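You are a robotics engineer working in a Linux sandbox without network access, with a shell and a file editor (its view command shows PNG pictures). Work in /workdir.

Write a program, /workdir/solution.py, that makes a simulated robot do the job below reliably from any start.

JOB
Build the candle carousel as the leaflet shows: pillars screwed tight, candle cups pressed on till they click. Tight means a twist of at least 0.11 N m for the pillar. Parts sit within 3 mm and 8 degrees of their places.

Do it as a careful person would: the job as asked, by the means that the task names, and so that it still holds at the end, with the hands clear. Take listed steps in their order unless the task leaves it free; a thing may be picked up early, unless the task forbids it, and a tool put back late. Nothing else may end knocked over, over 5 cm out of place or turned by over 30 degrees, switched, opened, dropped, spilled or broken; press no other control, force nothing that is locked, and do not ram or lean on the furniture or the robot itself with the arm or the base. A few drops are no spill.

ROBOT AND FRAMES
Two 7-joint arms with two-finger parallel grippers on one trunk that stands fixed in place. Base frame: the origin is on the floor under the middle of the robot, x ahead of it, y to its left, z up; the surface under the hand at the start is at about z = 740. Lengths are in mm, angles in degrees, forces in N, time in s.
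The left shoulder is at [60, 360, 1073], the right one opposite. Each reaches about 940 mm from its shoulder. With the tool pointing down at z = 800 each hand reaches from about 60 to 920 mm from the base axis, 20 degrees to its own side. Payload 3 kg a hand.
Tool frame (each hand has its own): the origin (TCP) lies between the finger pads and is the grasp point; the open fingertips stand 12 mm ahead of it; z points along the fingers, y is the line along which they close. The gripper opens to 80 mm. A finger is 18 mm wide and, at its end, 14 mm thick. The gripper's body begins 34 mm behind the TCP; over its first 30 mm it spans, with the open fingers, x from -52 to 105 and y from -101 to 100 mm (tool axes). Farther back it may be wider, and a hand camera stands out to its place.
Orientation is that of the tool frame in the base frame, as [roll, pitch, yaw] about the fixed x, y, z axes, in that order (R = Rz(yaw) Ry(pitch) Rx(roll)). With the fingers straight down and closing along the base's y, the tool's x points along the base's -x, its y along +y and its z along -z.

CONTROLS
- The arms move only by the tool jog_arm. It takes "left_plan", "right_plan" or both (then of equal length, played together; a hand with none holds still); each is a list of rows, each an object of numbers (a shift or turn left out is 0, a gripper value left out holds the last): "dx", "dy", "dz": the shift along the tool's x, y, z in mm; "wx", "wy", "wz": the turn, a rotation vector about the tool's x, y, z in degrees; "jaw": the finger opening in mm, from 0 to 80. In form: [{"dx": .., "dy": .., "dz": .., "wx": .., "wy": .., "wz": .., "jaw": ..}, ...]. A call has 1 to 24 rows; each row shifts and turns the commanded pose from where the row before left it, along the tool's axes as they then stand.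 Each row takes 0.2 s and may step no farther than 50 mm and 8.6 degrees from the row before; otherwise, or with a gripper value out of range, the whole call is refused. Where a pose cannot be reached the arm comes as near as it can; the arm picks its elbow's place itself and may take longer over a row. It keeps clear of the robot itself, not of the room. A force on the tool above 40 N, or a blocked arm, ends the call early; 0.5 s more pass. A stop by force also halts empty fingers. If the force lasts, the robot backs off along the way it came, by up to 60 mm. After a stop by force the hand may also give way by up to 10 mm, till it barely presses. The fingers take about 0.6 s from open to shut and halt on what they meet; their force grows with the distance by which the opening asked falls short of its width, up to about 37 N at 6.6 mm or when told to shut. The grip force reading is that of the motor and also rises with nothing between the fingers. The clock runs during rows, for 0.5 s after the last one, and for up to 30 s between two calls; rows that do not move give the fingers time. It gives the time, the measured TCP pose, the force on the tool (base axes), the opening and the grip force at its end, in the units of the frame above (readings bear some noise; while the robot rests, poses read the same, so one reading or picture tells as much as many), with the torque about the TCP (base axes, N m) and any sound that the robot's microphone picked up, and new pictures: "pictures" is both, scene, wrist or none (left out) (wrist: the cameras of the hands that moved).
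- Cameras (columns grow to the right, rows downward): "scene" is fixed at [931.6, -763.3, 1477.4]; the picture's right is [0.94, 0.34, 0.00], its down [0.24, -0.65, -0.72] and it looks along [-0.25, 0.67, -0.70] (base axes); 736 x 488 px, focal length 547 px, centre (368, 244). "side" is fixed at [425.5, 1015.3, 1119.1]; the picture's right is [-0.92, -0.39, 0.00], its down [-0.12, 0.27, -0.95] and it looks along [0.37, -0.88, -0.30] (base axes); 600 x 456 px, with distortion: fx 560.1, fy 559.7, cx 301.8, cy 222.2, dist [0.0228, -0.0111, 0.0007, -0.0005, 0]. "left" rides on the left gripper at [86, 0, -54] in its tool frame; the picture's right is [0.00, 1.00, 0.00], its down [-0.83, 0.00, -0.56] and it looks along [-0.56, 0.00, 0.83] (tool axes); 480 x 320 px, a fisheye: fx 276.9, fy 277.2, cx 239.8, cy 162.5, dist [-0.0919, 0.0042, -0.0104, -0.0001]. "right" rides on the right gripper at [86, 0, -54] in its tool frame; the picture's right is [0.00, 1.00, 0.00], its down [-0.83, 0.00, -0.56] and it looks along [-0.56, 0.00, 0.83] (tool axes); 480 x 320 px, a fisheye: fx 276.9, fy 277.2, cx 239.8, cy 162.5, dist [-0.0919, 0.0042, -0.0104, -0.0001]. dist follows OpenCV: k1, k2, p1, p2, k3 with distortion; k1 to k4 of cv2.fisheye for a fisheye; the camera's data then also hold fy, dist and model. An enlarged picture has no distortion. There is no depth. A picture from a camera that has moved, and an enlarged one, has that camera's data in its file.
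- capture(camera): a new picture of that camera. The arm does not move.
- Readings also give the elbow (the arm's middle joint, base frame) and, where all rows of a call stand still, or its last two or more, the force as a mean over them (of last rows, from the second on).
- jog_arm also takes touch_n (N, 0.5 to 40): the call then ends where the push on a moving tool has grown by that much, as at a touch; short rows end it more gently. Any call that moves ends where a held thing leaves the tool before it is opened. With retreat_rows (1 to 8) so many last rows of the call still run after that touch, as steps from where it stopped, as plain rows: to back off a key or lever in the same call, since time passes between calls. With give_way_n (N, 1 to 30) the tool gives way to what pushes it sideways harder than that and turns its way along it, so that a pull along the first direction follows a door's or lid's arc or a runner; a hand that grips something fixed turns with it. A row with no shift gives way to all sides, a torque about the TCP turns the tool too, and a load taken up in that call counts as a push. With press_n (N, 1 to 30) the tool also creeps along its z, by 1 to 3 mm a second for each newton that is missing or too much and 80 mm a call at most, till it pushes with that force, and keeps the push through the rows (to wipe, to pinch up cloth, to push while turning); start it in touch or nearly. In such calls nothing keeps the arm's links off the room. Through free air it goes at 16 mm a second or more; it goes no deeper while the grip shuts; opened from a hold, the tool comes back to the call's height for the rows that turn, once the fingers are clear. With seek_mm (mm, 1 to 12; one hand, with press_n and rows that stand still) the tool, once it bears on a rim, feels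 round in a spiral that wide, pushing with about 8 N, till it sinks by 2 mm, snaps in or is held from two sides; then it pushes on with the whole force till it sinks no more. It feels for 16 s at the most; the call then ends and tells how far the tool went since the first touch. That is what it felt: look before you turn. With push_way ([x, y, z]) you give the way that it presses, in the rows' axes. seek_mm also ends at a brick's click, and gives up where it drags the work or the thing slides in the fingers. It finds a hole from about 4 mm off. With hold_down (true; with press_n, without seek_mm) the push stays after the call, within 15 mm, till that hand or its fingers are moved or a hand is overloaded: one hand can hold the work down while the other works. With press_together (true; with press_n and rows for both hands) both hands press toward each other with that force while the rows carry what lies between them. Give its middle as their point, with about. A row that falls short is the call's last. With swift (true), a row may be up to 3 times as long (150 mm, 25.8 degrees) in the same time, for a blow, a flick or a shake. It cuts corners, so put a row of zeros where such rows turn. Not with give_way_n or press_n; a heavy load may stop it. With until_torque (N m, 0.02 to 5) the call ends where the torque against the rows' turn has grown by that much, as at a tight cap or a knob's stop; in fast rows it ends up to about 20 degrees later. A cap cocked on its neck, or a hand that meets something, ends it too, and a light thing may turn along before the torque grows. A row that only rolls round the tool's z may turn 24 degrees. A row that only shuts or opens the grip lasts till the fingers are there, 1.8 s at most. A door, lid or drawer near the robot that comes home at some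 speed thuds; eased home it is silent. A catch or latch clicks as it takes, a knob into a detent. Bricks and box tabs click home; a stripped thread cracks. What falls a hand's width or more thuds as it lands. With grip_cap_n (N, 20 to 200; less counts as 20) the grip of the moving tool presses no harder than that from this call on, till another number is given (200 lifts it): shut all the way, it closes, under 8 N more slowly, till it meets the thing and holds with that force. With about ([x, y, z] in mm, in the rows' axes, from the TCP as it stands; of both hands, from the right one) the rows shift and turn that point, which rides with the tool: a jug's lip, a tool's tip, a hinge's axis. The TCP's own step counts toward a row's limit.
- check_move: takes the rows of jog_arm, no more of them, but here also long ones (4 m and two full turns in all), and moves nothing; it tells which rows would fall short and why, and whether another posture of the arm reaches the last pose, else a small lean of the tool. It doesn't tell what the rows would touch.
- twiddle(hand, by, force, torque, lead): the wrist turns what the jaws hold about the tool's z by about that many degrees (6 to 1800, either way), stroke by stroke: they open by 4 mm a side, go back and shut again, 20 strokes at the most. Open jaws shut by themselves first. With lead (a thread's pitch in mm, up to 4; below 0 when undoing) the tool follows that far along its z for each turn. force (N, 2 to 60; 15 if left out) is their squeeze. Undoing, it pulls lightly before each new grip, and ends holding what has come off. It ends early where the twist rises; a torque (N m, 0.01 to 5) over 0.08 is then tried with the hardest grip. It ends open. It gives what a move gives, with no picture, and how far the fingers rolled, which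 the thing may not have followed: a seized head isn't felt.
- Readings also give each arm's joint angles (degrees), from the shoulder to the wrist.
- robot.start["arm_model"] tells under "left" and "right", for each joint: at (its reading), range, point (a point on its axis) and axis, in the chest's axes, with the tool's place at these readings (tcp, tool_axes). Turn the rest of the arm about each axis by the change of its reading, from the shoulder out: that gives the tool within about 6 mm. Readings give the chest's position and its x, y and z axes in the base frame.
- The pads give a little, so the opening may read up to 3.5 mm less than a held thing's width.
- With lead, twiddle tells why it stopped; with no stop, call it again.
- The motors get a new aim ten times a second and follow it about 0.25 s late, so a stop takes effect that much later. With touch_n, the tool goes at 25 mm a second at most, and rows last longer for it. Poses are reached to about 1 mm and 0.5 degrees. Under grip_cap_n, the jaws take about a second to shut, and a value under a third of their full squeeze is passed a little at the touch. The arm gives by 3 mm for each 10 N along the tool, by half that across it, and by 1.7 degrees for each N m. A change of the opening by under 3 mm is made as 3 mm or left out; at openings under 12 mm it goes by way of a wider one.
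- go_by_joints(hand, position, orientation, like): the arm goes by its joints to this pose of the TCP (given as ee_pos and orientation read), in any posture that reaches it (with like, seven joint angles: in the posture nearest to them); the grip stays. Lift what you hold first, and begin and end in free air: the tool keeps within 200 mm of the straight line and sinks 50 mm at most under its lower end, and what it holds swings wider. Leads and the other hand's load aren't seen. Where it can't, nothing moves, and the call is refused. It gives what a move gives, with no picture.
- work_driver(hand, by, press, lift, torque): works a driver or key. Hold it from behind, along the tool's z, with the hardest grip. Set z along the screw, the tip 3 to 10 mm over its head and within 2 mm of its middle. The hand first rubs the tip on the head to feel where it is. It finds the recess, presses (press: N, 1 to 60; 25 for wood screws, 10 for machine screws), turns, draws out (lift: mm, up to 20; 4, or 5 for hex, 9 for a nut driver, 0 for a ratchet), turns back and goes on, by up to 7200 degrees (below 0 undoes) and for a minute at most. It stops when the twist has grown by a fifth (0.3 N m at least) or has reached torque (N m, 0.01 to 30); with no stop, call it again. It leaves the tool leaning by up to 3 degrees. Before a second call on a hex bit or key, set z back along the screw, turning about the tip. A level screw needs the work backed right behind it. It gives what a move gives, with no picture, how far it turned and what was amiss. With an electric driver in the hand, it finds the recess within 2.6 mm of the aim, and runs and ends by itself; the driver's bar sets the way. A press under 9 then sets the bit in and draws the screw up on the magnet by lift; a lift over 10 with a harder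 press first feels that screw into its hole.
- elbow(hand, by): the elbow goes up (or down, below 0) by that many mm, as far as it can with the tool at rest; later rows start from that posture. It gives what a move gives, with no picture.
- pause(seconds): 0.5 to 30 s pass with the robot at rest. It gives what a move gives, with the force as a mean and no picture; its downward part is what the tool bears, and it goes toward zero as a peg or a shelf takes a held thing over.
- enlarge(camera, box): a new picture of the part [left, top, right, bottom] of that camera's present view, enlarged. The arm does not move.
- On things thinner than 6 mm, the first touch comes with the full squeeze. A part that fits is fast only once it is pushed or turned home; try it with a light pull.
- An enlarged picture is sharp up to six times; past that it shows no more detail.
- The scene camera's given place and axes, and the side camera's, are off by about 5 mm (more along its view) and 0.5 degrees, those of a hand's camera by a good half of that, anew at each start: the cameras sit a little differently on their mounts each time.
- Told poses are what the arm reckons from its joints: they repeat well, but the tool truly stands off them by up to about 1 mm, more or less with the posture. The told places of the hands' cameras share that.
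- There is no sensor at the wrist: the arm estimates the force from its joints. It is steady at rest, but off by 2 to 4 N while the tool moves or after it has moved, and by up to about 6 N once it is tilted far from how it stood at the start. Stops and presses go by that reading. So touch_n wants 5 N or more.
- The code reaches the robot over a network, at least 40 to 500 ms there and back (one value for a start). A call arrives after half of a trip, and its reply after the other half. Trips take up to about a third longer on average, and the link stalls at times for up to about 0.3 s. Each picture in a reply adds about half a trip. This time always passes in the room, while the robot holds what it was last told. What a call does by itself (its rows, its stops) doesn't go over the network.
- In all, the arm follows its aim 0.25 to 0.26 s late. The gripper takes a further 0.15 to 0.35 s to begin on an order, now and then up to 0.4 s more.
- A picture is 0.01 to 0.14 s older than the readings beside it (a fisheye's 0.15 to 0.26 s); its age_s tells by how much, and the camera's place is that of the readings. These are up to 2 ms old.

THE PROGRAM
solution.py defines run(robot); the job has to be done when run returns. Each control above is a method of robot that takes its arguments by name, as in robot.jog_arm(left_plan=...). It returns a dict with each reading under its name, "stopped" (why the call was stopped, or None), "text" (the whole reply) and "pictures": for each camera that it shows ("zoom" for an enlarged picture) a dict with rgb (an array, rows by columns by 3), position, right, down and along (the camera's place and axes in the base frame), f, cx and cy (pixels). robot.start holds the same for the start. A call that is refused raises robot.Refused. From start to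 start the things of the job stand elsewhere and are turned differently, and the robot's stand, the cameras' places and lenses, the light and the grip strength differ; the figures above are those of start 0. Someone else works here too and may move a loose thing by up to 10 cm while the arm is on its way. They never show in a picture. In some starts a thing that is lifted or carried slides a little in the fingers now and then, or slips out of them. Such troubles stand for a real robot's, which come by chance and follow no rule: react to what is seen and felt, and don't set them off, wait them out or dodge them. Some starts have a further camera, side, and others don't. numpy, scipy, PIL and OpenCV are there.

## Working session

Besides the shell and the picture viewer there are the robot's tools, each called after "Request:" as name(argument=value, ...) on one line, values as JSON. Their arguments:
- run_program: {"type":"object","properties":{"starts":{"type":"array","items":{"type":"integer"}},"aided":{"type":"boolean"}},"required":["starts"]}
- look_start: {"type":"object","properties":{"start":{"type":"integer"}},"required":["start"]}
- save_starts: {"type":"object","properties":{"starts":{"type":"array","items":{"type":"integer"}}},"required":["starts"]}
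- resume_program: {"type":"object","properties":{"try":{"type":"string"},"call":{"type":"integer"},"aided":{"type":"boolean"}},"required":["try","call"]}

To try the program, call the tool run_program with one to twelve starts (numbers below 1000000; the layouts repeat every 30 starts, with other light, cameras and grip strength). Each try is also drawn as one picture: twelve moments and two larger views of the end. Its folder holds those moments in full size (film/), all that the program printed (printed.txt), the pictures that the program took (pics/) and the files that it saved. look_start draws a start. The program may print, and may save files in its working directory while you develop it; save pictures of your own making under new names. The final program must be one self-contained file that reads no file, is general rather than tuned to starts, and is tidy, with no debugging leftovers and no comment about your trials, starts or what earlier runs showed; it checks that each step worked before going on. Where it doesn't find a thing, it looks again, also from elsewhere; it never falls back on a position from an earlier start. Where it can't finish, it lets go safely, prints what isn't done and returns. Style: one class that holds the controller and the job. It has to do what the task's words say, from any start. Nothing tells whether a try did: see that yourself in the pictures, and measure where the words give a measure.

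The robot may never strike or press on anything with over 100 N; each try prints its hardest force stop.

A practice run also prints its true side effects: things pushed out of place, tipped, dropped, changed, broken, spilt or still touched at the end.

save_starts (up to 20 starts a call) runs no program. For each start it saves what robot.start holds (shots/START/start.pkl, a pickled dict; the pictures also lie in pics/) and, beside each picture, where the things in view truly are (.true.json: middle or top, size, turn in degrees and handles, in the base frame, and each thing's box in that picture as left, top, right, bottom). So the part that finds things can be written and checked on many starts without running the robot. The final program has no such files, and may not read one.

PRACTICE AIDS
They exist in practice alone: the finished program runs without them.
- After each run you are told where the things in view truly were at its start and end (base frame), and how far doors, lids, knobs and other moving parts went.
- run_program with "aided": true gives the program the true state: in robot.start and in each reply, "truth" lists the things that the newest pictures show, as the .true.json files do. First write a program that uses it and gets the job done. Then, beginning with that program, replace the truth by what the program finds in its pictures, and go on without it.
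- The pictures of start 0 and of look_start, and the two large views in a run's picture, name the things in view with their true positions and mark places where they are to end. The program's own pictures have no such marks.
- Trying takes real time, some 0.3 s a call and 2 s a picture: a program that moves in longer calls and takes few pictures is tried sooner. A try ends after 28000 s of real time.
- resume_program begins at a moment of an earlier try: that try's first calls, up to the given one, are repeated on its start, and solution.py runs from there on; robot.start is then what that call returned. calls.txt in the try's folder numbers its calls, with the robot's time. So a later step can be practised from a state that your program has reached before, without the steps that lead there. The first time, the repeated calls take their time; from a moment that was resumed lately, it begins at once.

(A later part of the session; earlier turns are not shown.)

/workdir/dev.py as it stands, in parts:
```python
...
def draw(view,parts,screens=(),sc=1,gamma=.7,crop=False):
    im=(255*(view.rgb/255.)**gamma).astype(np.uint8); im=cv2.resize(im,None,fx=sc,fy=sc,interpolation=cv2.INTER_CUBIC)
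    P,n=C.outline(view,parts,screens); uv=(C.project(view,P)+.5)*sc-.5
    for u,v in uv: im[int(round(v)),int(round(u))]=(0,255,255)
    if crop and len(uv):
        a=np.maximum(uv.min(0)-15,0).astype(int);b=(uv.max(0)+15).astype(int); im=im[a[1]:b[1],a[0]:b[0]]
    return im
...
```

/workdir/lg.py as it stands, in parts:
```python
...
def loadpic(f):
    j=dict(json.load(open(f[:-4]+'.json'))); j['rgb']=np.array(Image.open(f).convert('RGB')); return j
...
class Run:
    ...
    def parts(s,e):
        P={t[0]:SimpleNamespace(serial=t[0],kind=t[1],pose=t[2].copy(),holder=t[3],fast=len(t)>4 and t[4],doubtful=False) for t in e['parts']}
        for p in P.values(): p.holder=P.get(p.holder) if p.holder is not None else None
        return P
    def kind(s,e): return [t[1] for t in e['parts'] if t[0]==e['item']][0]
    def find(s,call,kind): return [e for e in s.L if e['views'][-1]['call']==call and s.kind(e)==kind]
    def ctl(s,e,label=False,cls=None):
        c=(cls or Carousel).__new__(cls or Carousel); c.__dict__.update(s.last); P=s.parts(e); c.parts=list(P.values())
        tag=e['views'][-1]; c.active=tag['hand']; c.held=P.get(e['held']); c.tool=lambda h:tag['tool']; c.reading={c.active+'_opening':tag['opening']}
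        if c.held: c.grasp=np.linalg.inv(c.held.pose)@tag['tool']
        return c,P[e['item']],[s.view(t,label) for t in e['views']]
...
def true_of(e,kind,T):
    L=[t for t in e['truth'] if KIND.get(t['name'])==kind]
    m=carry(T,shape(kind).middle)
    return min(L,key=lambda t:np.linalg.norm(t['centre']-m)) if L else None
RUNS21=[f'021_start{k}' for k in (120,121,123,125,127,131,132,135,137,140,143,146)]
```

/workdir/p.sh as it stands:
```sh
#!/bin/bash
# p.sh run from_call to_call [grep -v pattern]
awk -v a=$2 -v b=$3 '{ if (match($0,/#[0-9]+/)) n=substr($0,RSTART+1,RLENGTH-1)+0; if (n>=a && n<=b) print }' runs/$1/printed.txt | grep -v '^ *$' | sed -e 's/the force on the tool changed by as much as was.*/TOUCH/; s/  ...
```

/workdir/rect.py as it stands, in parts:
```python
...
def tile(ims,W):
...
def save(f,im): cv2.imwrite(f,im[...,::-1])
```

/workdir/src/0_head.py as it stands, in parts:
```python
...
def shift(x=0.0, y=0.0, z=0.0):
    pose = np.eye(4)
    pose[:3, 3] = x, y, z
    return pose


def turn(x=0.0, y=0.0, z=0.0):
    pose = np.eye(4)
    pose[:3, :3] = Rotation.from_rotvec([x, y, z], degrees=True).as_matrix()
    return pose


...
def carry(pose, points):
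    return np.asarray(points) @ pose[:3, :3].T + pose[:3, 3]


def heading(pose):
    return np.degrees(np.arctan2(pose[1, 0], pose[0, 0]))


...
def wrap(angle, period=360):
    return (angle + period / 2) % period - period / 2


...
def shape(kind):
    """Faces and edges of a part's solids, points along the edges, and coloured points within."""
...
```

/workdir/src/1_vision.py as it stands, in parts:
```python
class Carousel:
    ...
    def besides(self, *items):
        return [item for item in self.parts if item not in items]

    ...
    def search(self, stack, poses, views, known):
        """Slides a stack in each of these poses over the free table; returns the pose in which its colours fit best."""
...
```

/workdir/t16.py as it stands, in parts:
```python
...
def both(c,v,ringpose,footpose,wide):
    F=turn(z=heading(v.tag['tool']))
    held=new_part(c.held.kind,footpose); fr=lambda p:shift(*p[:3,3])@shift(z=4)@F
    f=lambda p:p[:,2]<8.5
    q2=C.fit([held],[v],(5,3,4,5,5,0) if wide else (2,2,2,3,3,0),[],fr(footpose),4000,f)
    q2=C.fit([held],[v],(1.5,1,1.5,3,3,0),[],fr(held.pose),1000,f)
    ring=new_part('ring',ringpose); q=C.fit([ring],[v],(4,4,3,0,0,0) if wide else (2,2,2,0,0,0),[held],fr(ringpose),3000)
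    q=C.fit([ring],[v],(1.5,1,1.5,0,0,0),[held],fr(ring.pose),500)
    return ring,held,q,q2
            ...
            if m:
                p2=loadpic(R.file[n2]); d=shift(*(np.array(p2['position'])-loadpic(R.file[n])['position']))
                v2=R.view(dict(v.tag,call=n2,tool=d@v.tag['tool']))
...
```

View /workdir/pics/m1.png

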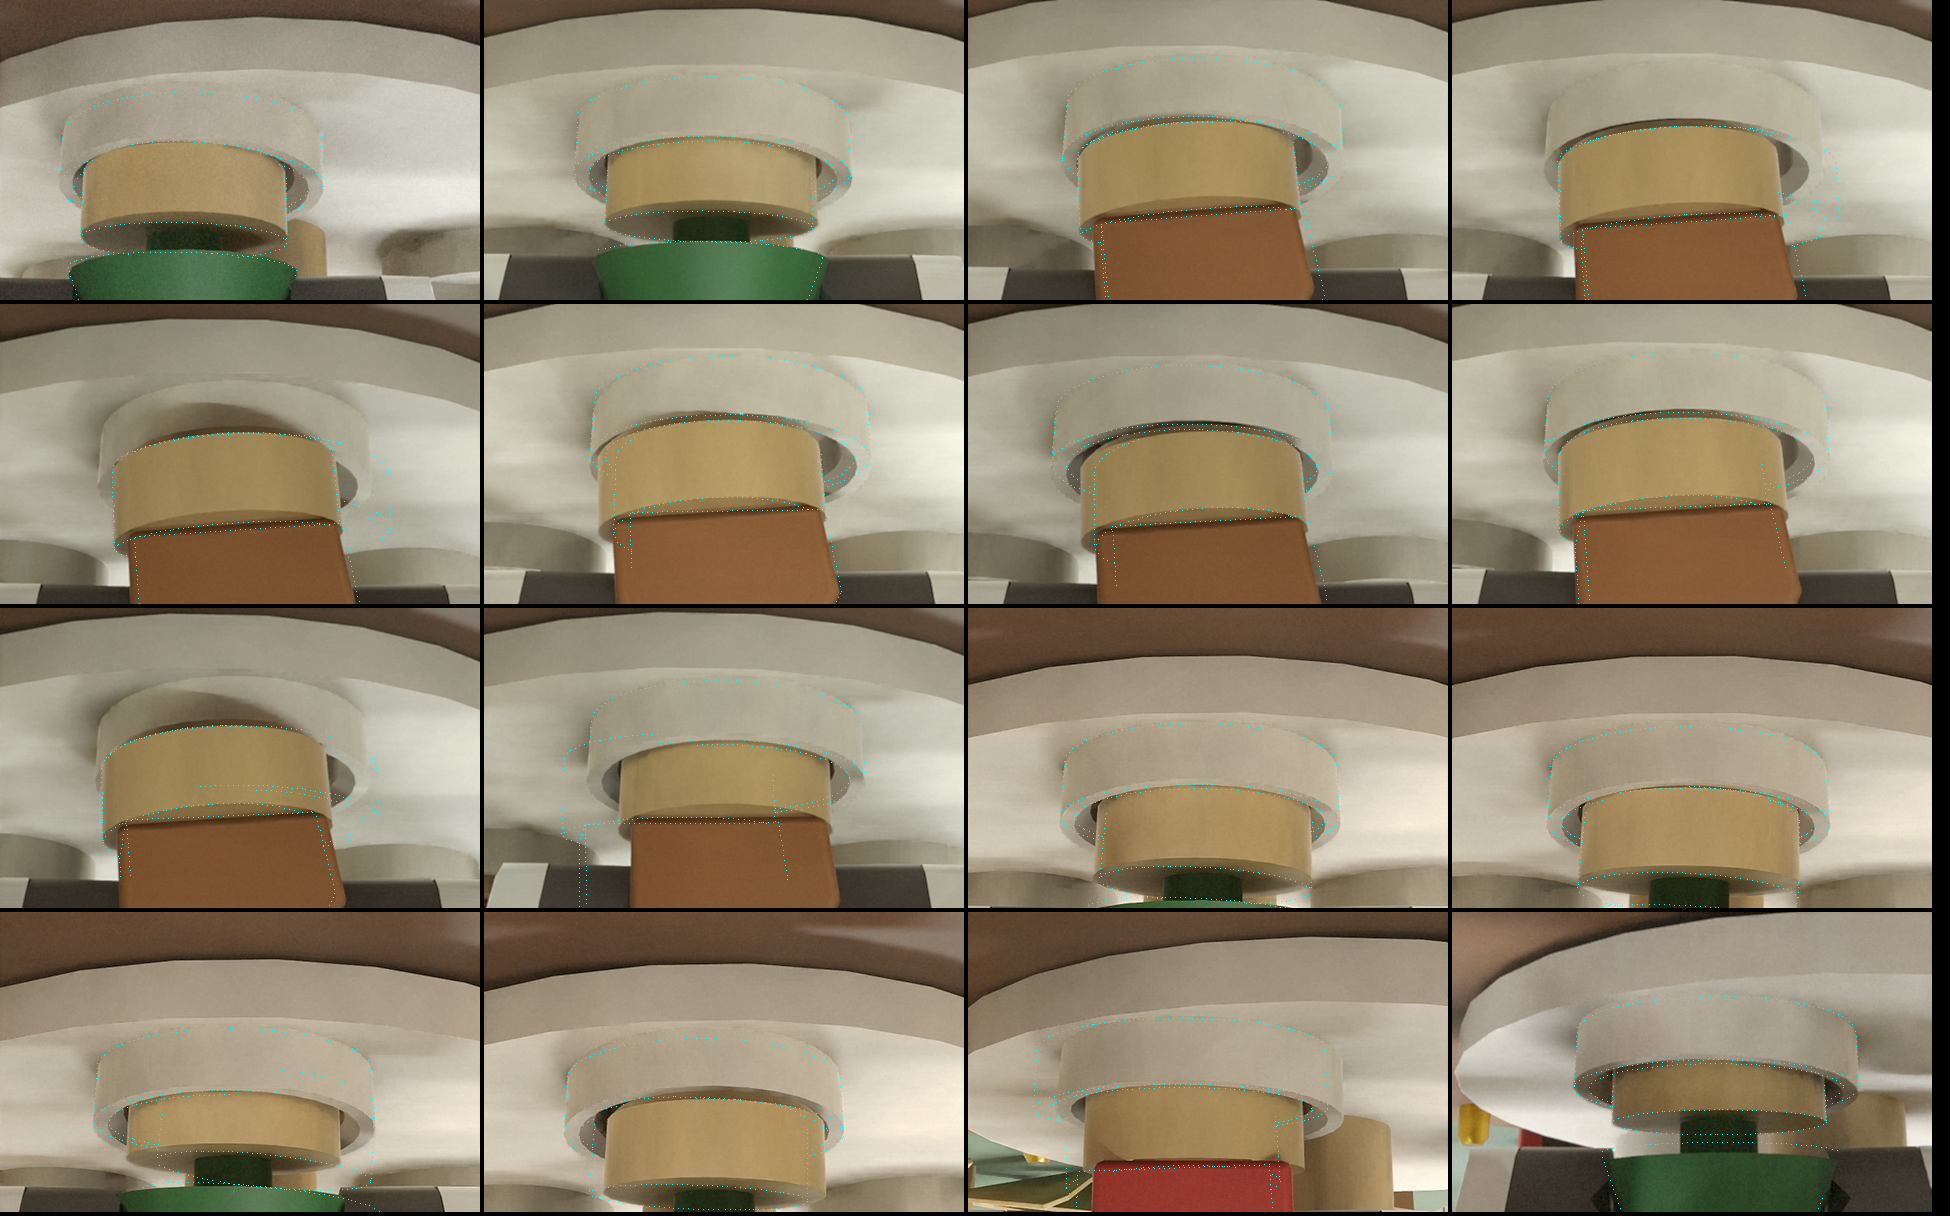

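```bash
cd /workdir; python3 - <<'EOF'
s=open('t16.py').read()
s=s.replace("""d=shift(*(np.array(p2['position'])-loadpic(R.file[n])['position']))""","""T1=v.tag['tool']; ee=np.array(eval(re.search(r"#%d \\w+ \\{'press_n': 6\\} (\\[.*?\\])"%(n2-1),txt)[1])); a1=np.array(loadpic(R.file[n])['position'])-T1[:3,3]; a2=np.array(p2['position'])-ee
                d=shift(*ee)@turn(z=np.degrees(np.arctan2(a2[1],a2[0])-np.arctan2(a1[1],a1[0])))@shift(*-T1[:3,3])""")
s=s.replace("(2,2,2,0,0,0),[held]","(3,2,3,0,0,0),[held]")
open('t16.py','w').write(s)
EOF
python3 t16.py 021_start{120,121,125,131,137,143} | cut -c1-14,27-
```

```text
120 173 tree  foot-old [ 0.4 -0.2  0.2] lean 0.5 | stuck pred [2.6 0.6 2.9] seen [4.9 0.4 5.5] q 0.20 0.46
120 183 tree  foot-old [-0.5 -0.  -0.1] lean 0.2 | SEAT  pred [ 1.5  0.7 -1.4]
121 200 tree  foot-old [ 1.2 -0.1  0.5] lean 3.6 | stuck pred [2.9 0.3 2.1] seen [ 3.5 -0.   3.9] q 0.23 0.56
121 210 tree  foot-old [ 0.9 -0.1  0.3] lean 4.4 | SEAT  pred [1.2 0.3 0.1]
121 267 house foot-old [0.6 0.  0.2] lean 0.4 | SEAT  pred [1.5 0.4 1.1]
121 307 dog   foot-old [5.7 1.  1.5] lean 6.8 | stuck pred [4.9 2.3 3.6] seen [6.9 3.8 0.1] q 0.24 0.60
121 317 dog   foot-old [7.1 1.  1.7] lean 6.5 | stuck pred [8.1 1.7 4.3] seen [9.  3.5 1.1] q 0.27 0.51
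121 327 dog   foot-old [7.6 1.  1.9] lean 6.6 | stuck pred [11.9  0.7  5. ] seen [11.1  2.7  1.6] q 0.27 0.49
121 337 dog   foot-old [1.1 0.5 0.7] lean 4.8 | stuck pred [1.4 1.8 2.8] seen [0.9 3.  5.9] q 0.28 0.36
121 347 dog   foot-old [2.4 0.7 1. ] lean 5.4 | stuck pred [ 2.5 -0.1  3.5] seen [8.  1.6 1.8] q 0.18 0.50
121 357 dog   foot-old [0.2 2.6 0.4] lean 5.1 | stuck pred [-2.3  3.3  2. ] seen [-2.4  2.9  4.8] q 0.26 0.40
121 367 dog   foot-old [-0.2  2.5  0.2] lean 4.9 | stuck pred [2.8 3.6 2.3] seen [ 5.7  3.7 -0.9] q 0.16 0.41
121 416 dog   foot-old [1.5 0.1 0.6] lean 4.3 | stuck pred [ 3.8 -0.6  2. ] seen [3.1 0.3 4.1] q 0.21 0.41
121 426 dog   foot-old [ 1.2  0.1 -0.4] lean 4.1 | SEAT  pred [0.8 0.3 0.2]
125 176 tree  foot-old [ 0.1 -0.1  0.1] lean 1.2 | stuck pred [ 2.9 -0.7  2.7] seen [ 3.  -0.6  6. ] q 0.26 0.40
125 185 tree  foot-old [ 1.  -0.2  0.3] lean 1.0 | stuck pred [ 3.2 -0.6  2.7] seen [ 3.9 -0.5  5.9] q 0.27 0.43
125 194 tree  foot-old [ 1.1 -0.2 -0.1] lean 2.4
125 202 tree  foot-old [ 0.7 -0.1  0.8] lean 1.7 | stuck pred [3.1 0.4 1.2] seen [ 5.8 -0.6 -2.9] q 0.23 0.46
125 212 tree  foot-old [ 0.5 -0.1 -0.1] lean 1.5 | stuck pred [ 5.1 -1.   3.8] seen [ 9.3 -2.7  1.4] q 0.18 0.49
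125 221 tree  foot-old [ 0.3 -0.1 -0.3] lean 1.8 | SEAT  pred [ 1.  -0.4  0.1]
125 277 house foot-old [-0.   0.   0.2] lean 1.0 | stuck pred [1.9 0.4 2.1] seen [-0.6 -1.4  5.1] q 0.24 0.27
125 287 house foot-old [0.4 0.  0.2] lean 0.7 | SEAT  pred [0.3 0.4 0.2]
125 342 dog   foot-old [ 0.4  0.1 -0.5] lean 3.2
125 350 dog   foot-old [ 0.3  0.  -0.3] lean 2.5 | SEAT  pred [ 0.9 -0.4 -0.5]
131 212 tree  foot-old [ 0.2 -0.  -0.6] lean 1.2 | SEAT  pred [ 0.3  0.1 -0.2]
131 269 house foot-old [-0.6  0.   0.1] lean 0.5 | SEAT  pred [-0.4  0.5 -1.4]
137 165 tree  foot-old [0.7 0.  0.8] lean 1.4
137 174 tree  foot-old [1.  0.  0.9] lean 1.1 | SEAT  pred [2.5 1.3 0.5]
137 231 house foot-old [-0.1  0.   0.7] lean 4.2 | SEAT  pred [-1.1  2.2 -0.7]
143 146 tree  foot-old [-0.1  0.1 -0.5] lean 2.5 | stuck pred [-0.4 -0.1  0.3] seen [ 1.  -0.4  1.5] q 0.26 0.44
143 156 tree  foot-old [-0.5  0.1 -0.6] lean 2.5 | SEAT  pred [-1.   0.7  0.1]
143 232 house foot-old [0.4 0.  0.3] lean 1.2 | SEAT  pred [1.7 0.5 0.3]
```

View /workdir/pics/m1.png

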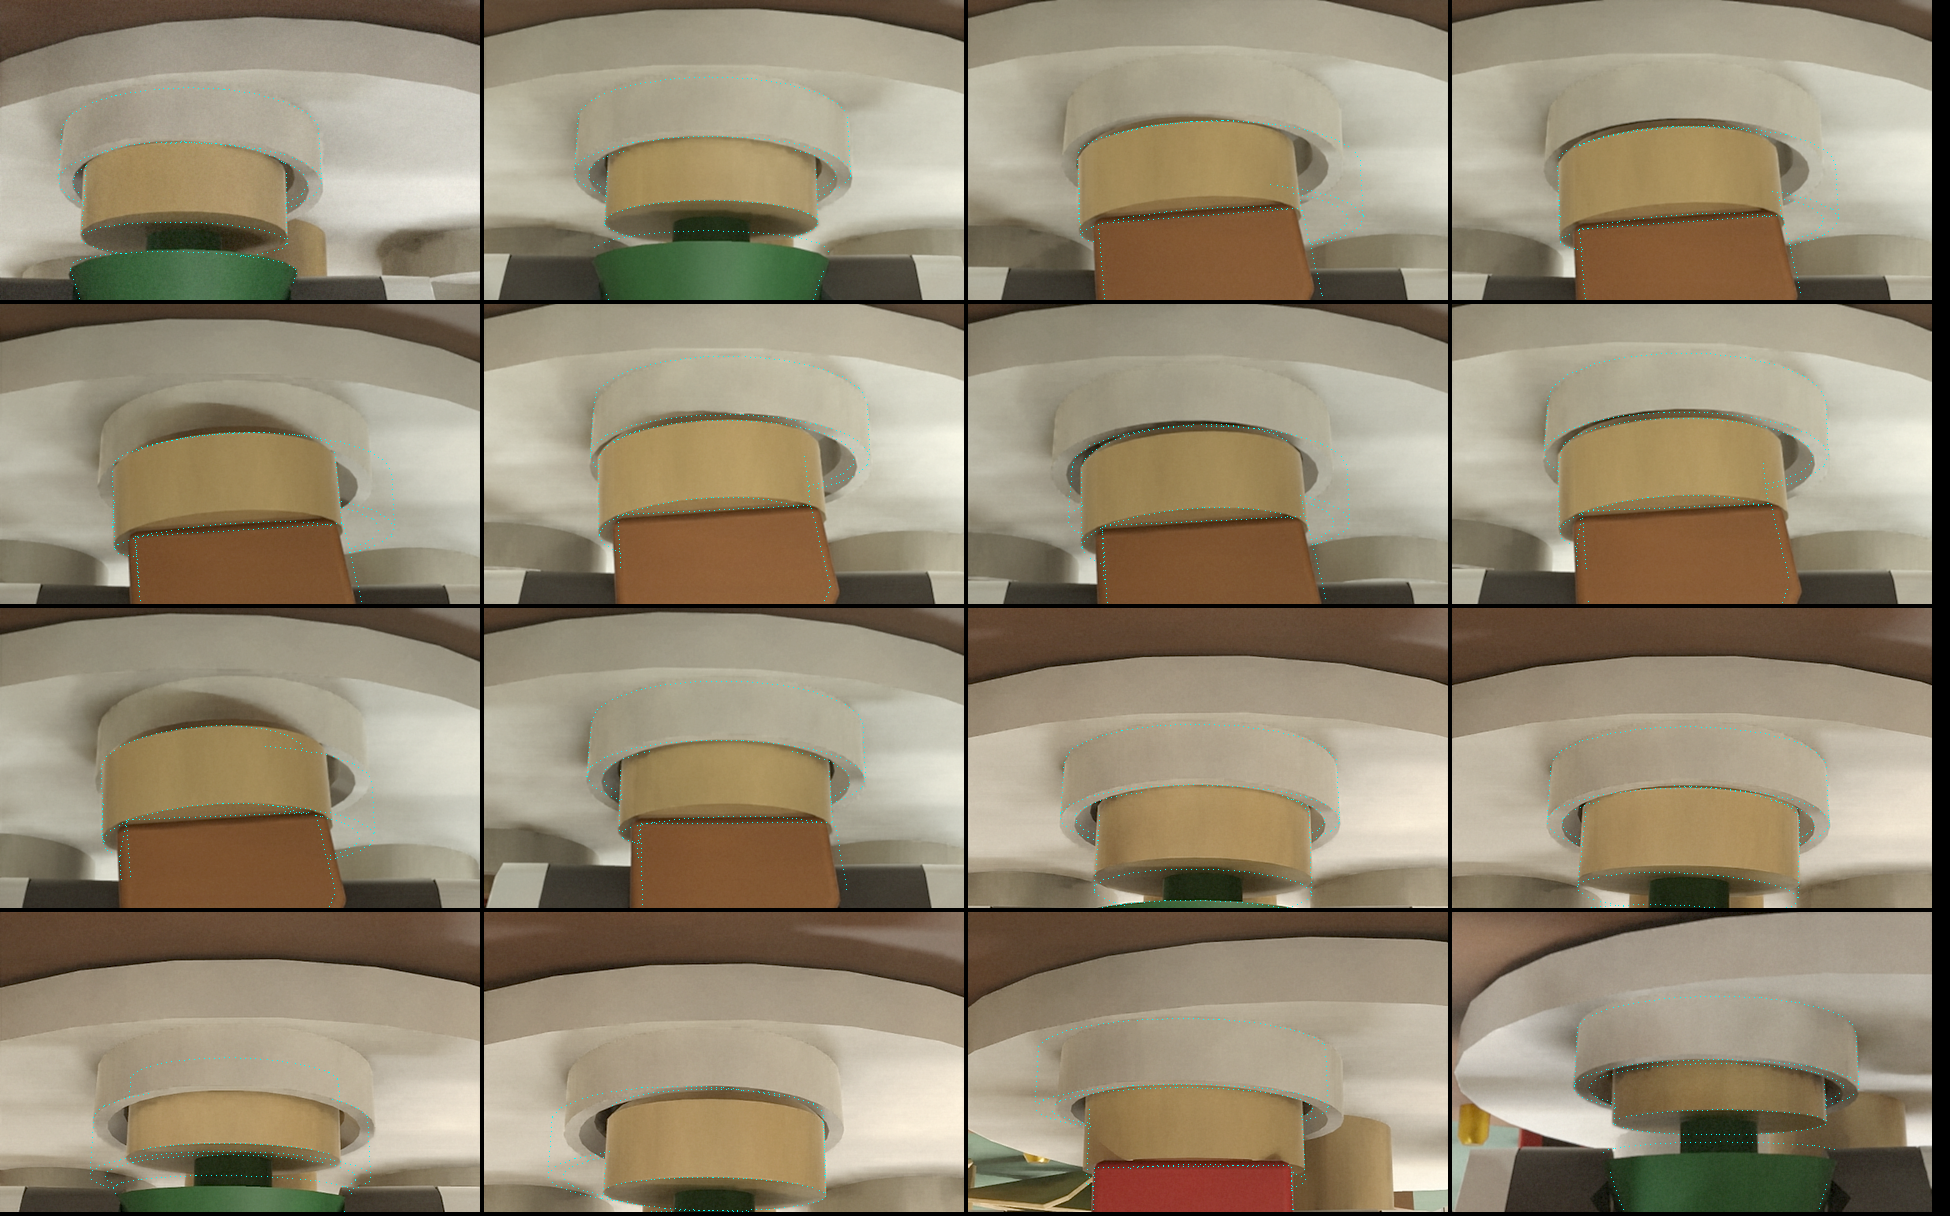

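```bash
cd /workdir; cat > t17.py <<'EOF'
from lg import *
for name in RUNS21:
    R=Run(name); out=[]; last=None
    for e in R.L:
        k=R.kind(e); tag=e['views'][-1]
        if k in('house','dog','beam') and e['held']==e['item'] and not tag['zoom'] and tag['call']!=last:
            last=tag['call']; t=true_of(e,k,e['after'])
            if t: out.append('%s%d:%.0f/%s'%(k[0],last,wrap(t['yaw']-heading(tag['tool']),90),t.get('tilt',0)))
    print(name[-3:],*out)
EOF
python3 t17.py; W=200 ./p.sh 021_start121 457 500 'held [WZ]\|glide' | cut -c1-175 | grep -v 'fit base  *W' | head -40
```

```text
120 h225:0/1 h227:0/1 h239:0/0 h244:0/0 h247:-0/0 h279:-0/0 h282:0/0 h295:0/1 h298:0/0 h302:0/1 h305:0/0 h337:1/0 h340:-1/4 h346:-1/3 h350:-0/3
121 d30:-0/0 d32:-0/0 h246:1/1 h249:0/0 h262:-1/0 h265:-0/0 d302:0/5 d305:0/5 d315:0/5 d325:1/4 d335:0/4 d345:1/4 d355:1/4 d365:0/4 d375:1/4 d377:0/4 d412:0/2 d414:1/2 d424:-0/2
123
125 h258:0/0 h260:0/0 h272:0/0 h275:0/0 h285:0/0 d328:0/2 d331:0/2 d340:1/2 d348:-0/3 b714:-1/0 b716:-0/0 b718:-0/0
127 h46:-1/0 h48:0/0
131 h247:-1/0 h250:0/0 h263:0/0 h266:-0/10
132
135 h31:1/0 h33:0/0
137 h211:0/0 h213:0/0 h226:-0/0 h229:-0/0 d273:0/1 d275:0/1 d279:-0/1 d281:0/0
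140
143 h199:2/19 h201:3/3 h213:-0/0 h215:0/0 h227:-0/0 h230:-0/0 d273:1/4 d277:0/4 d290:0/3 d293:0/3
146
#457 t1067 ===== cup cpu 238
#457 t1067 PICK cup right score 18.0 az -90 tilt -10 (685.4 -270.4 740.0 | 0.1 l0.0)
#461 t1078 fit cup W q0.58 (687.1 -270.3 740.0 | 0.1 l0.0) d [1.7 0.1 0. ] 
#465 t1086 HELD cup (687.5 -270.4 769.5 | 0.1 l0.0) d [ 0.1 -0.4 0. ] 
#465 t1086 opening 21.1 31.2 joints [-13.4, 39.9, 20.7, 108.3, -6.4, 33.3, -82.0]
#468 t1097 HELD cup (623.0 -35.2 798.2 | -145.1 l7.5) d [ 0.6 -1.4 -4.7] 
#470 t1100 HELD cup (622.6 -35.9 790.3 | -145.2 l0.4) d [ 0.7 -1.3 0. ] 
#470 t1100 fit base Z F q0.43 (676.3 -109.6 740.0 | -10.0 l0.0) d [ 2.5 -1.2 0. ] err 0.3 -0.6 0.5 yaw 1.0
 #473 right {'touch_n': 6} [621.3, -29.6, 794.6] F [-1.2, -1.0, 2.1] Mz -0.04 w 21.1 row 7: TOUCH
#473 t1106 touch 2.8 off [ 0. -0.8] [-0.1 -0.3] az 125
 #474 right {'press_n': 6} [621.3, -29.5, 794.6] F [-2.2, -2.3, 6.3] Mz -0.05 w 21.1
#474 t1107 PROUD cup 6 [ 2.9 -0.1 -0.3]
 #475 right {'press_n': 26} [621.9, -25.2, 788.9] F [-7.9, -1.3, 24.8] Mz -0.12 w 20.5
#475 t1110 PROUD cup 26 [-2.8 0.9 4. ]
 #476 right {'press_n': 30} [622.2, -25.0, 788.8] F [-7.1, -2.8, 29.3] Mz -0.11 w 20.5
#476 t1112 PROUD cup 30 [-2.9 1.1 4.2]
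#479 t1115 HELD cup (632.4 -40.8 791.2 | -145.2 l14.8) d [ 6.3 -9.5 1. ] 
#481 t1119 HELD cup (625.8 -36.5 790.8 | -145.0 l0.1) d [ 0.1 0. -0. ] 
#481 t1119 fit base Z F q0.43 (680.3 -110.8 740.0 | -10.0 l0.0) d [ 3.4 -0.7 0. ] err 2.3 0.2 0.5 yaw 2.0
#484 t1125 touch -2.9 off [0.1 0.3] [0.4 0.2] az 125
 #485 right {'press_n': 6} [624.9, -28.5, 791.5] F [-3.8, -2.7, 6.6] Mz -0.07 w 20.5
#485 t1126 PROUD cup 6 [-3. 0.6 0.5]
 #486 right {'press_n': 26} [625.6, -26.7, 791.1] F [-8.0, -4.6, 25.6] Mz -0.06 w 20.5
#486 t1129 PROUD cup 26 [-3.4 1.5 2.2]
 #487 right {'press_n': 30} [626.5, -26.1, 791.2] F [-8.8, -5.0, 29.0] Mz -0.07 w 20.5
#487 t1131 PROUD cup 30 [-3.2 2.5 2.8]
#490 t1134 HELD cup (631.2 -34.8 790.6 | -145.0 l0.7) d [-0.6 0.1 -0. ] 
#492 t1138 HELD cup (626.4 -36.0 790.0 | -145.0 l0.0) d [ 0.4 -0.2 -0. ] 
#492 t1138 fit base Z F q0.40 (680.8 -110.5 740.0 | -10.0 l0.0) d [ 3.3 -0.1 0. ] err 2.8 0.5 0.5 yaw 2.0
#495 t1144 touch -2.7 off [-0.7 0.3] [0.3 1. ] az 125
 #496 right {'press_n': 6} [623.4, -25.3, 790.6] F [-2.6, -2.1, 4.3] Mz -0.13 w 20.5
#496 t1145 PROUD cup 6 [-3.9 -0.1 1.2]
 #497 right {'press_n': 26} [624.6, -24.5, 790.3] F [-7.7, -4.2, 24.0] Mz -0.22 w 20.5
#497 t1148 PROUD cup 26 [-4.1 1.4 1.9]
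 #498 right {'press_n': 30} [624.8, -23.9, 790.2] F [-10.9, -5.6, 30.7] Mz -0.27 w 20.5
#498 t1150 PROUD cup 30 [-4.2 1.6 2.4]
 #499 right {} [624.6, -23.7, 790.3] F [-0.6, 1.2, 0.7] Mz -0.12 w 20.5 row 2: the force on the tool passed its limit at 40 N (the readings are from after the
#499 t1151 !!!!! the right hand was stopped on its way: stopped in row 2: the force on the tool passed its limit at 40 N (the readings are from after the stop); the commanded 
#499 t1151 ===== mishap cpu 252
Looking again, because the right hand was stopped on its way: stopped in row 2: the force on the tool passed its limit at 40 N (the readings are from after the stop); the comm
```

```bash
cd /workdir; cat > t18.py <<'EOF'
from lg import *
import re
for name in sys.argv[1:] or RUNS21:
    R=Run(name); out=[]; last=None; n=0; cur=None
    for e in R.L:
        k=R.kind(e); tag=e['views'][-1]
        if e['held']==e['item'] and not tag['zoom'] and tag['call']!=last:
            last=tag['call']; P=R.parts(e); b=P[e['item']].pose; t=true_of(e,k,b); n+=1
            fin=[x for x in R.L if x['views'][-1]['call']==last and x['item']==e['item'] and x['held']==e['item']]
            F=turn(z=heading(tag['tool']))[:3,:3]
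            m=carry(b@shift(2*(k=='dog')),(0,0,shape(k).middle[2]))
            if t is None or np.linalg.norm(t['centre']-m)>45: continue
            d=(t['centre']-m)@F
            if np.linalg.norm(d)>4 or t.get('tilt',0)>5: out.append('%s%d:%s/%s'%(k[:3],last,np.round(d).astype(int),t.get('tilt',0)))
    print(name[-3:],n,*out)
EOF
python3 t18.py; grep -h 'left the' runs/021*/printed.txt | cut -c1-150; grep HELD runs/021*/printed.txt | awk -F'd \\[' '{split($2,a,"]"); n=split(a[1],v," "); if (v[1]^2+v[2]^2+v[3]^2>16) print $0}' | sed 's/runs.021_start//; s/printed.txt://; s/  */ /g' | grep -v platter | cut -c1-130
```

```text
120 35 hou340:[-3  1 -4]/4 tre379:[ 2  0 -1]/97 tre381:[0 1 0]/14
121 51 dog315:[ 7 -1  1]/5 dog325:[ 9 -1  1]/4 dog335:[ 9 -1  2]/4 dog345:[10 -1  2]/4 dog355:[ 9 -1  2]/4 dog365:[11 -1  3]/4 dog375:[11 -1  3]/4 dog377:[11 -1  3]/4 can596:[8 0 0]/1 can598:[6 0 1]/1 can609:[8 1 0]/0 cup627:[ 4 -3 28]/12
123 34 tre164:[4 1 0]/1 tre166:[4 0 0]/0 tre294:[5 0 0]/0 tre298:[7 0 0]/1 tre334:[ 5  1 -1]/2 tre336:[ 5  0 -1]/2
125 68 pil85:[ -1   0 -31]/0 cup423:[2 0 6]/20 cup434:[ 6 -1  7]/7 cup445:[ 7 -1  7]/7 cup456:[6 0 7]/7 cup467:[6 0 7]/7 cup478:[ 7 -1  7]/7 cup489:[7 0 7]/7 cup491:[7 0 7]/7 can619:[6 1 0]/0 can638:[6 0 0]/0 can659:[6 0 0]/0 can678:[10  1  0]/1 can681:[ 2 -1 -1]/7
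127 45 tre318:[ 4 -1  1]/0 tre352:[ 3 -1  0]/7 tre354:[ 1 -1  0]/7 tre387:[ 3 -1  0]/6 tre390:[ 1 -1  0]/7 tre435:[ 7 -1  2]/8 tre436:[ 3 -1  0]/8 tre472:[ 4 -1  0]/3
131 20 tre196:[ 3  1 -4]/7 hou266:[0 0 1]/10
132 38 tre174:[4 0 0]/0 tre178:[6 1 0]/2 tre180:[ 5 -1  0]/2 tre206:[4 0 0]/0 tre208:[4 0 0]/0 tre216:[10  0  0]/19 tre217:[7 0 0]/19 tre219:[ 6 -1  2]/3 tre247:[6 1 1]/0 tre251:[6 1 0]/3 tre253:[5 0 0]/3 tre280:[ 4 -1  0]/0 tre282:[4 1 0]/0 tre291:[8 0 0]/19 tre292:[5 1 0]/19 tre294:[ 4 -1  1]/2 tre321:[6 1 0]/0 tre329:[10  1 -1]/15 tre330:[ 4  1 -1]/14 tre362:[5 1 1]/1 tre371:[9 1 1]/1 tre375:[ 5  2 -1]/3 tre403:[ 4 -1  0]/0
135 34 tre184:[4 2 0]/9 tre187:[4 2 1]/4 tre219:[4 2 0]/4 tre222:[ 3  1 -1]/6 tre252:[4 1 0]/0 tre254:[3 2 0]/0 tre286:[5 2 0]/1 tre317:[4 2 1]/0
137 21 dog281:[ 4 -2  1]/0
140 30 tre272:[ 4 -2  1]/1
143 22 hou199:[ 3 -1  7]/19
146 48 pil48:[  0   0 -17]/0 tre419:[ 5 -1  0]/1
120/#340 t976 HELD house (680.1 -57.2 846.2 | -84.5 l1.2) d [ 0.1 1.7 -4.4] err -1.1 -0.8 -0.3 yaw 179.5
121/#468 t1097 HELD cup (623.0 -35.2 798.2 | -145.1 l7.5) d [ 0.6 -1.4 -4.7] 
121/#479 t1115 HELD cup (632.4 -40.8 791.2 | -145.2 l14.8) d [ 6.3 -9.5 1. ] 
121/#500 t1151 HELD cup (628.7 -31.2 759.7 | -145.3 l9.8) d [-1. 1.9 3.8] 
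121/#609 t1429 HELD candle (826.6 -244.9 777.9 | -92.8 l0.0) d [-1.7 -3.7 0. ] err 1.6 3.1 -0.1
121/#623 t1464 HELD cup (910.2 -237.6 742.8 | -0.6 l11.9) d [-10.5 -6.2 -26.6] err -8.7 -4.5 -27.5
123/#298 t941 HELD tree (672.4 2.2 785.6 | 30.7 l0.3) d [-0. -5.1 1.8] err -0.6 2.1 1.6
125/#85 t247 HELD pillar (789.4 -402.5 747.9 | -90.3 l0.4) d [ 1.6 -0.1 -30.7] err 0.2 -0.9 0.4
125/#412 t1034 HELD cup (728.8 -103.8 809.6 | 20.0 l6.4) d [-0.3 3.5 -3.7] err -0.4 3.8 -4.5
125/#423 t1055 HELD cup (732.6 -100.2 791.1 | 19.5 l13.4) d [-0.3 8.3 0.9] err -0.3 7.5 -5.2
125/#491 t1191 HELD cup (675.4 -310.6 773.0 | 44.9 l8.1) d [ 2.6 -4.3 6.8] err 0.5 -0.3 -0.1
125/#552 t1355 HELD cup (623.9 -116.2 799.5 | 113.9 l6.6) d [ 2.7 2.9 -4.1] 
125/#563 t1376 HELD cup (627.2 -117.7 791.3 | 114.3 l10.8) d [3.1 3.8 1.9] 
125/#638 t1562 HELD candle (789.7 -222.3 778.8 | -90.2 l2.4) d [-2.9 -6.6 1.4] err 0.5 0.1 1.8
125/#659 t1610 HELD candle (790.2 -264.1 779.3 | -90.2 l2.8) d [-2.6 -6.5 1.3] err 1.1 0.5 1.2
125/#678 t1654 HELD candle (788.8 -306.6 778.2 | -90.1 l6.6) d [ -5.5 -10.1 1. ] err 1.0 2.2 0.9
131/#196 t545 HELD tree (697.3 -409.1 764.9 | -89.8 l0.2) d [ 1.1 -4.3 0. ] err -0.6 -2.1 3.9
131/#263 t707 HELD house (691.8 -421.7 769.6 | -28.6 l9.8) d [ 4. -3.6 -0.2] err -0.4 -1.9 -1.2 yaw 0.4
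132/#291 t873 HELD tree (668.9 -67.6 802.2 | 32.2 l17.2) d [0.6 4.6 1.3] err 0.3 4.9 -0.0
132/#371 t1112 HELD tree (661.4 -75.0 802.4 | 48.5 l1.9) d [-1.3 -7.4 1.8] err -0.4 2.8 0.4
143/#199 t509 HELD house (647.6 -117.4 776.7 | 155.1 l16.5) d [2.9 5.4 6.3] err 2.2 1.9 -1.7 yaw 179.1
143/#277 t705 HELD dog (701.6 -475.8 762.4 | 60.6 l2.0) d [ 2.2 0.5 -3.4] err 1.3 -1.5 -4.1 yaw -0.4
143/#293 t740 HELD dog (668.7 -34.6 813.5 | 4.0 l15.9) d [ 0.5 -5.3 -0.1] err 0.9 4.0 -1.9 yaw 1.0
146/#48 t128 HELD pillar (820.1 -252.7 761.0 | -110.7 l0.1) d [ -0.2 0.1 -16.2] err 0.2 0.4 0.5
```

```bash
cd /workdir; W=140 ./p.sh 021_start125 631 638 'glide' | head; cat > t14.py <<'EOF'
from lg import *
ims=[]
def show(name,call,kind,i,before=False,sc=4):
    R=Run(name); e=R.find(call,kind)[i]; c,it,V=R.ctl(e)
    if not before: it.pose=e['after']
    ims.append(draw(V[0],[it],c.besides(it),sc,crop=True)); print(call,e['q'],ims[-1].shape)
show('021_start125',412,'cup',0); show('021_start125',412,'cup',2); show('021_start125',414,'cup',0,True,2); show('021_start121',468,'cup',0);show('021_start121',470,'cup',0,True,2)
R=Run('021_start125'); n=[e['views'][0]['call'] for e in R.L if R.kind(e)=='candle' and not e['held'] and e['views'][0]['call']>631]
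show('021_start125',n[0],'candle',0,True);show('021_start125',n[0],'candle',0);show('021_start125',638,'candle',2,False,3)
save('pics/m1.png',tile(ims,1800))
EOF
python3 t14.py
```

```text
#631 t1546 fit base W q0.34 (679.0 -43.5 740.0 | 10.7 l0.0) d [ 0. -0.2 0. ] err 1.0 -1.5 0.5 yaw -0.3
#631 t1546 ===== candle cpu 297
#631 t1546 PICK candle right score 18.9 az -120 tilt 0 (789.9 -220.9 748.0 | -90.2 l0.0)
#634 t1554 fit candle W q0.39 (792.5 -215.4 748.0 | -90.2 l0.0) d [2.6 5.5 0. ] err 3.5 4.6 0.0
#638 t1562 fit candle held W q0.25 (791.9 -218.7 777.4 | -90.2 l0.0) d [-0.7 -3.1 0. ] err 1.9 2.3 0.4
#638 t1562 fit candle held W q0.40 (789.7 -222.2 778.8 | -90.2 l2.5) d [-2.1 -3.5 1.4] err 0.6 0.2 1.7
#638 t1562 fit candle held W q0.40 (789.7 -222.3 778.8 | -90.2 l2.4) d [ 0. -0. 0.] err 0.5 0.1 1.8
#638 t1562 HELD candle (789.7 -222.3 778.8 | -90.2 l2.4) d [-2.9 -6.6 1.4] err 0.5 0.1 1.8
#638 t1562 opening 12.2 37.3 joints [22.1, 53.8, -15.5, 74.1, 15.0, 53.9, -55.6]
412 0.2585675706136744 (517, 420, 3)
412 0.38920672188906585 (478, 400, 3)
414 0.2824768823172712 (506, 423, 3)
468 0.2172233069393073 (499, 408, 3)
470 0.2872709509886104 (487, 410, 3)
634 0.38757206654399856 (375, 165, 3)
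634 0.38757206654399856 (382, 161, 3)
638 0.3978977808889168 (799, 197, 3)
```

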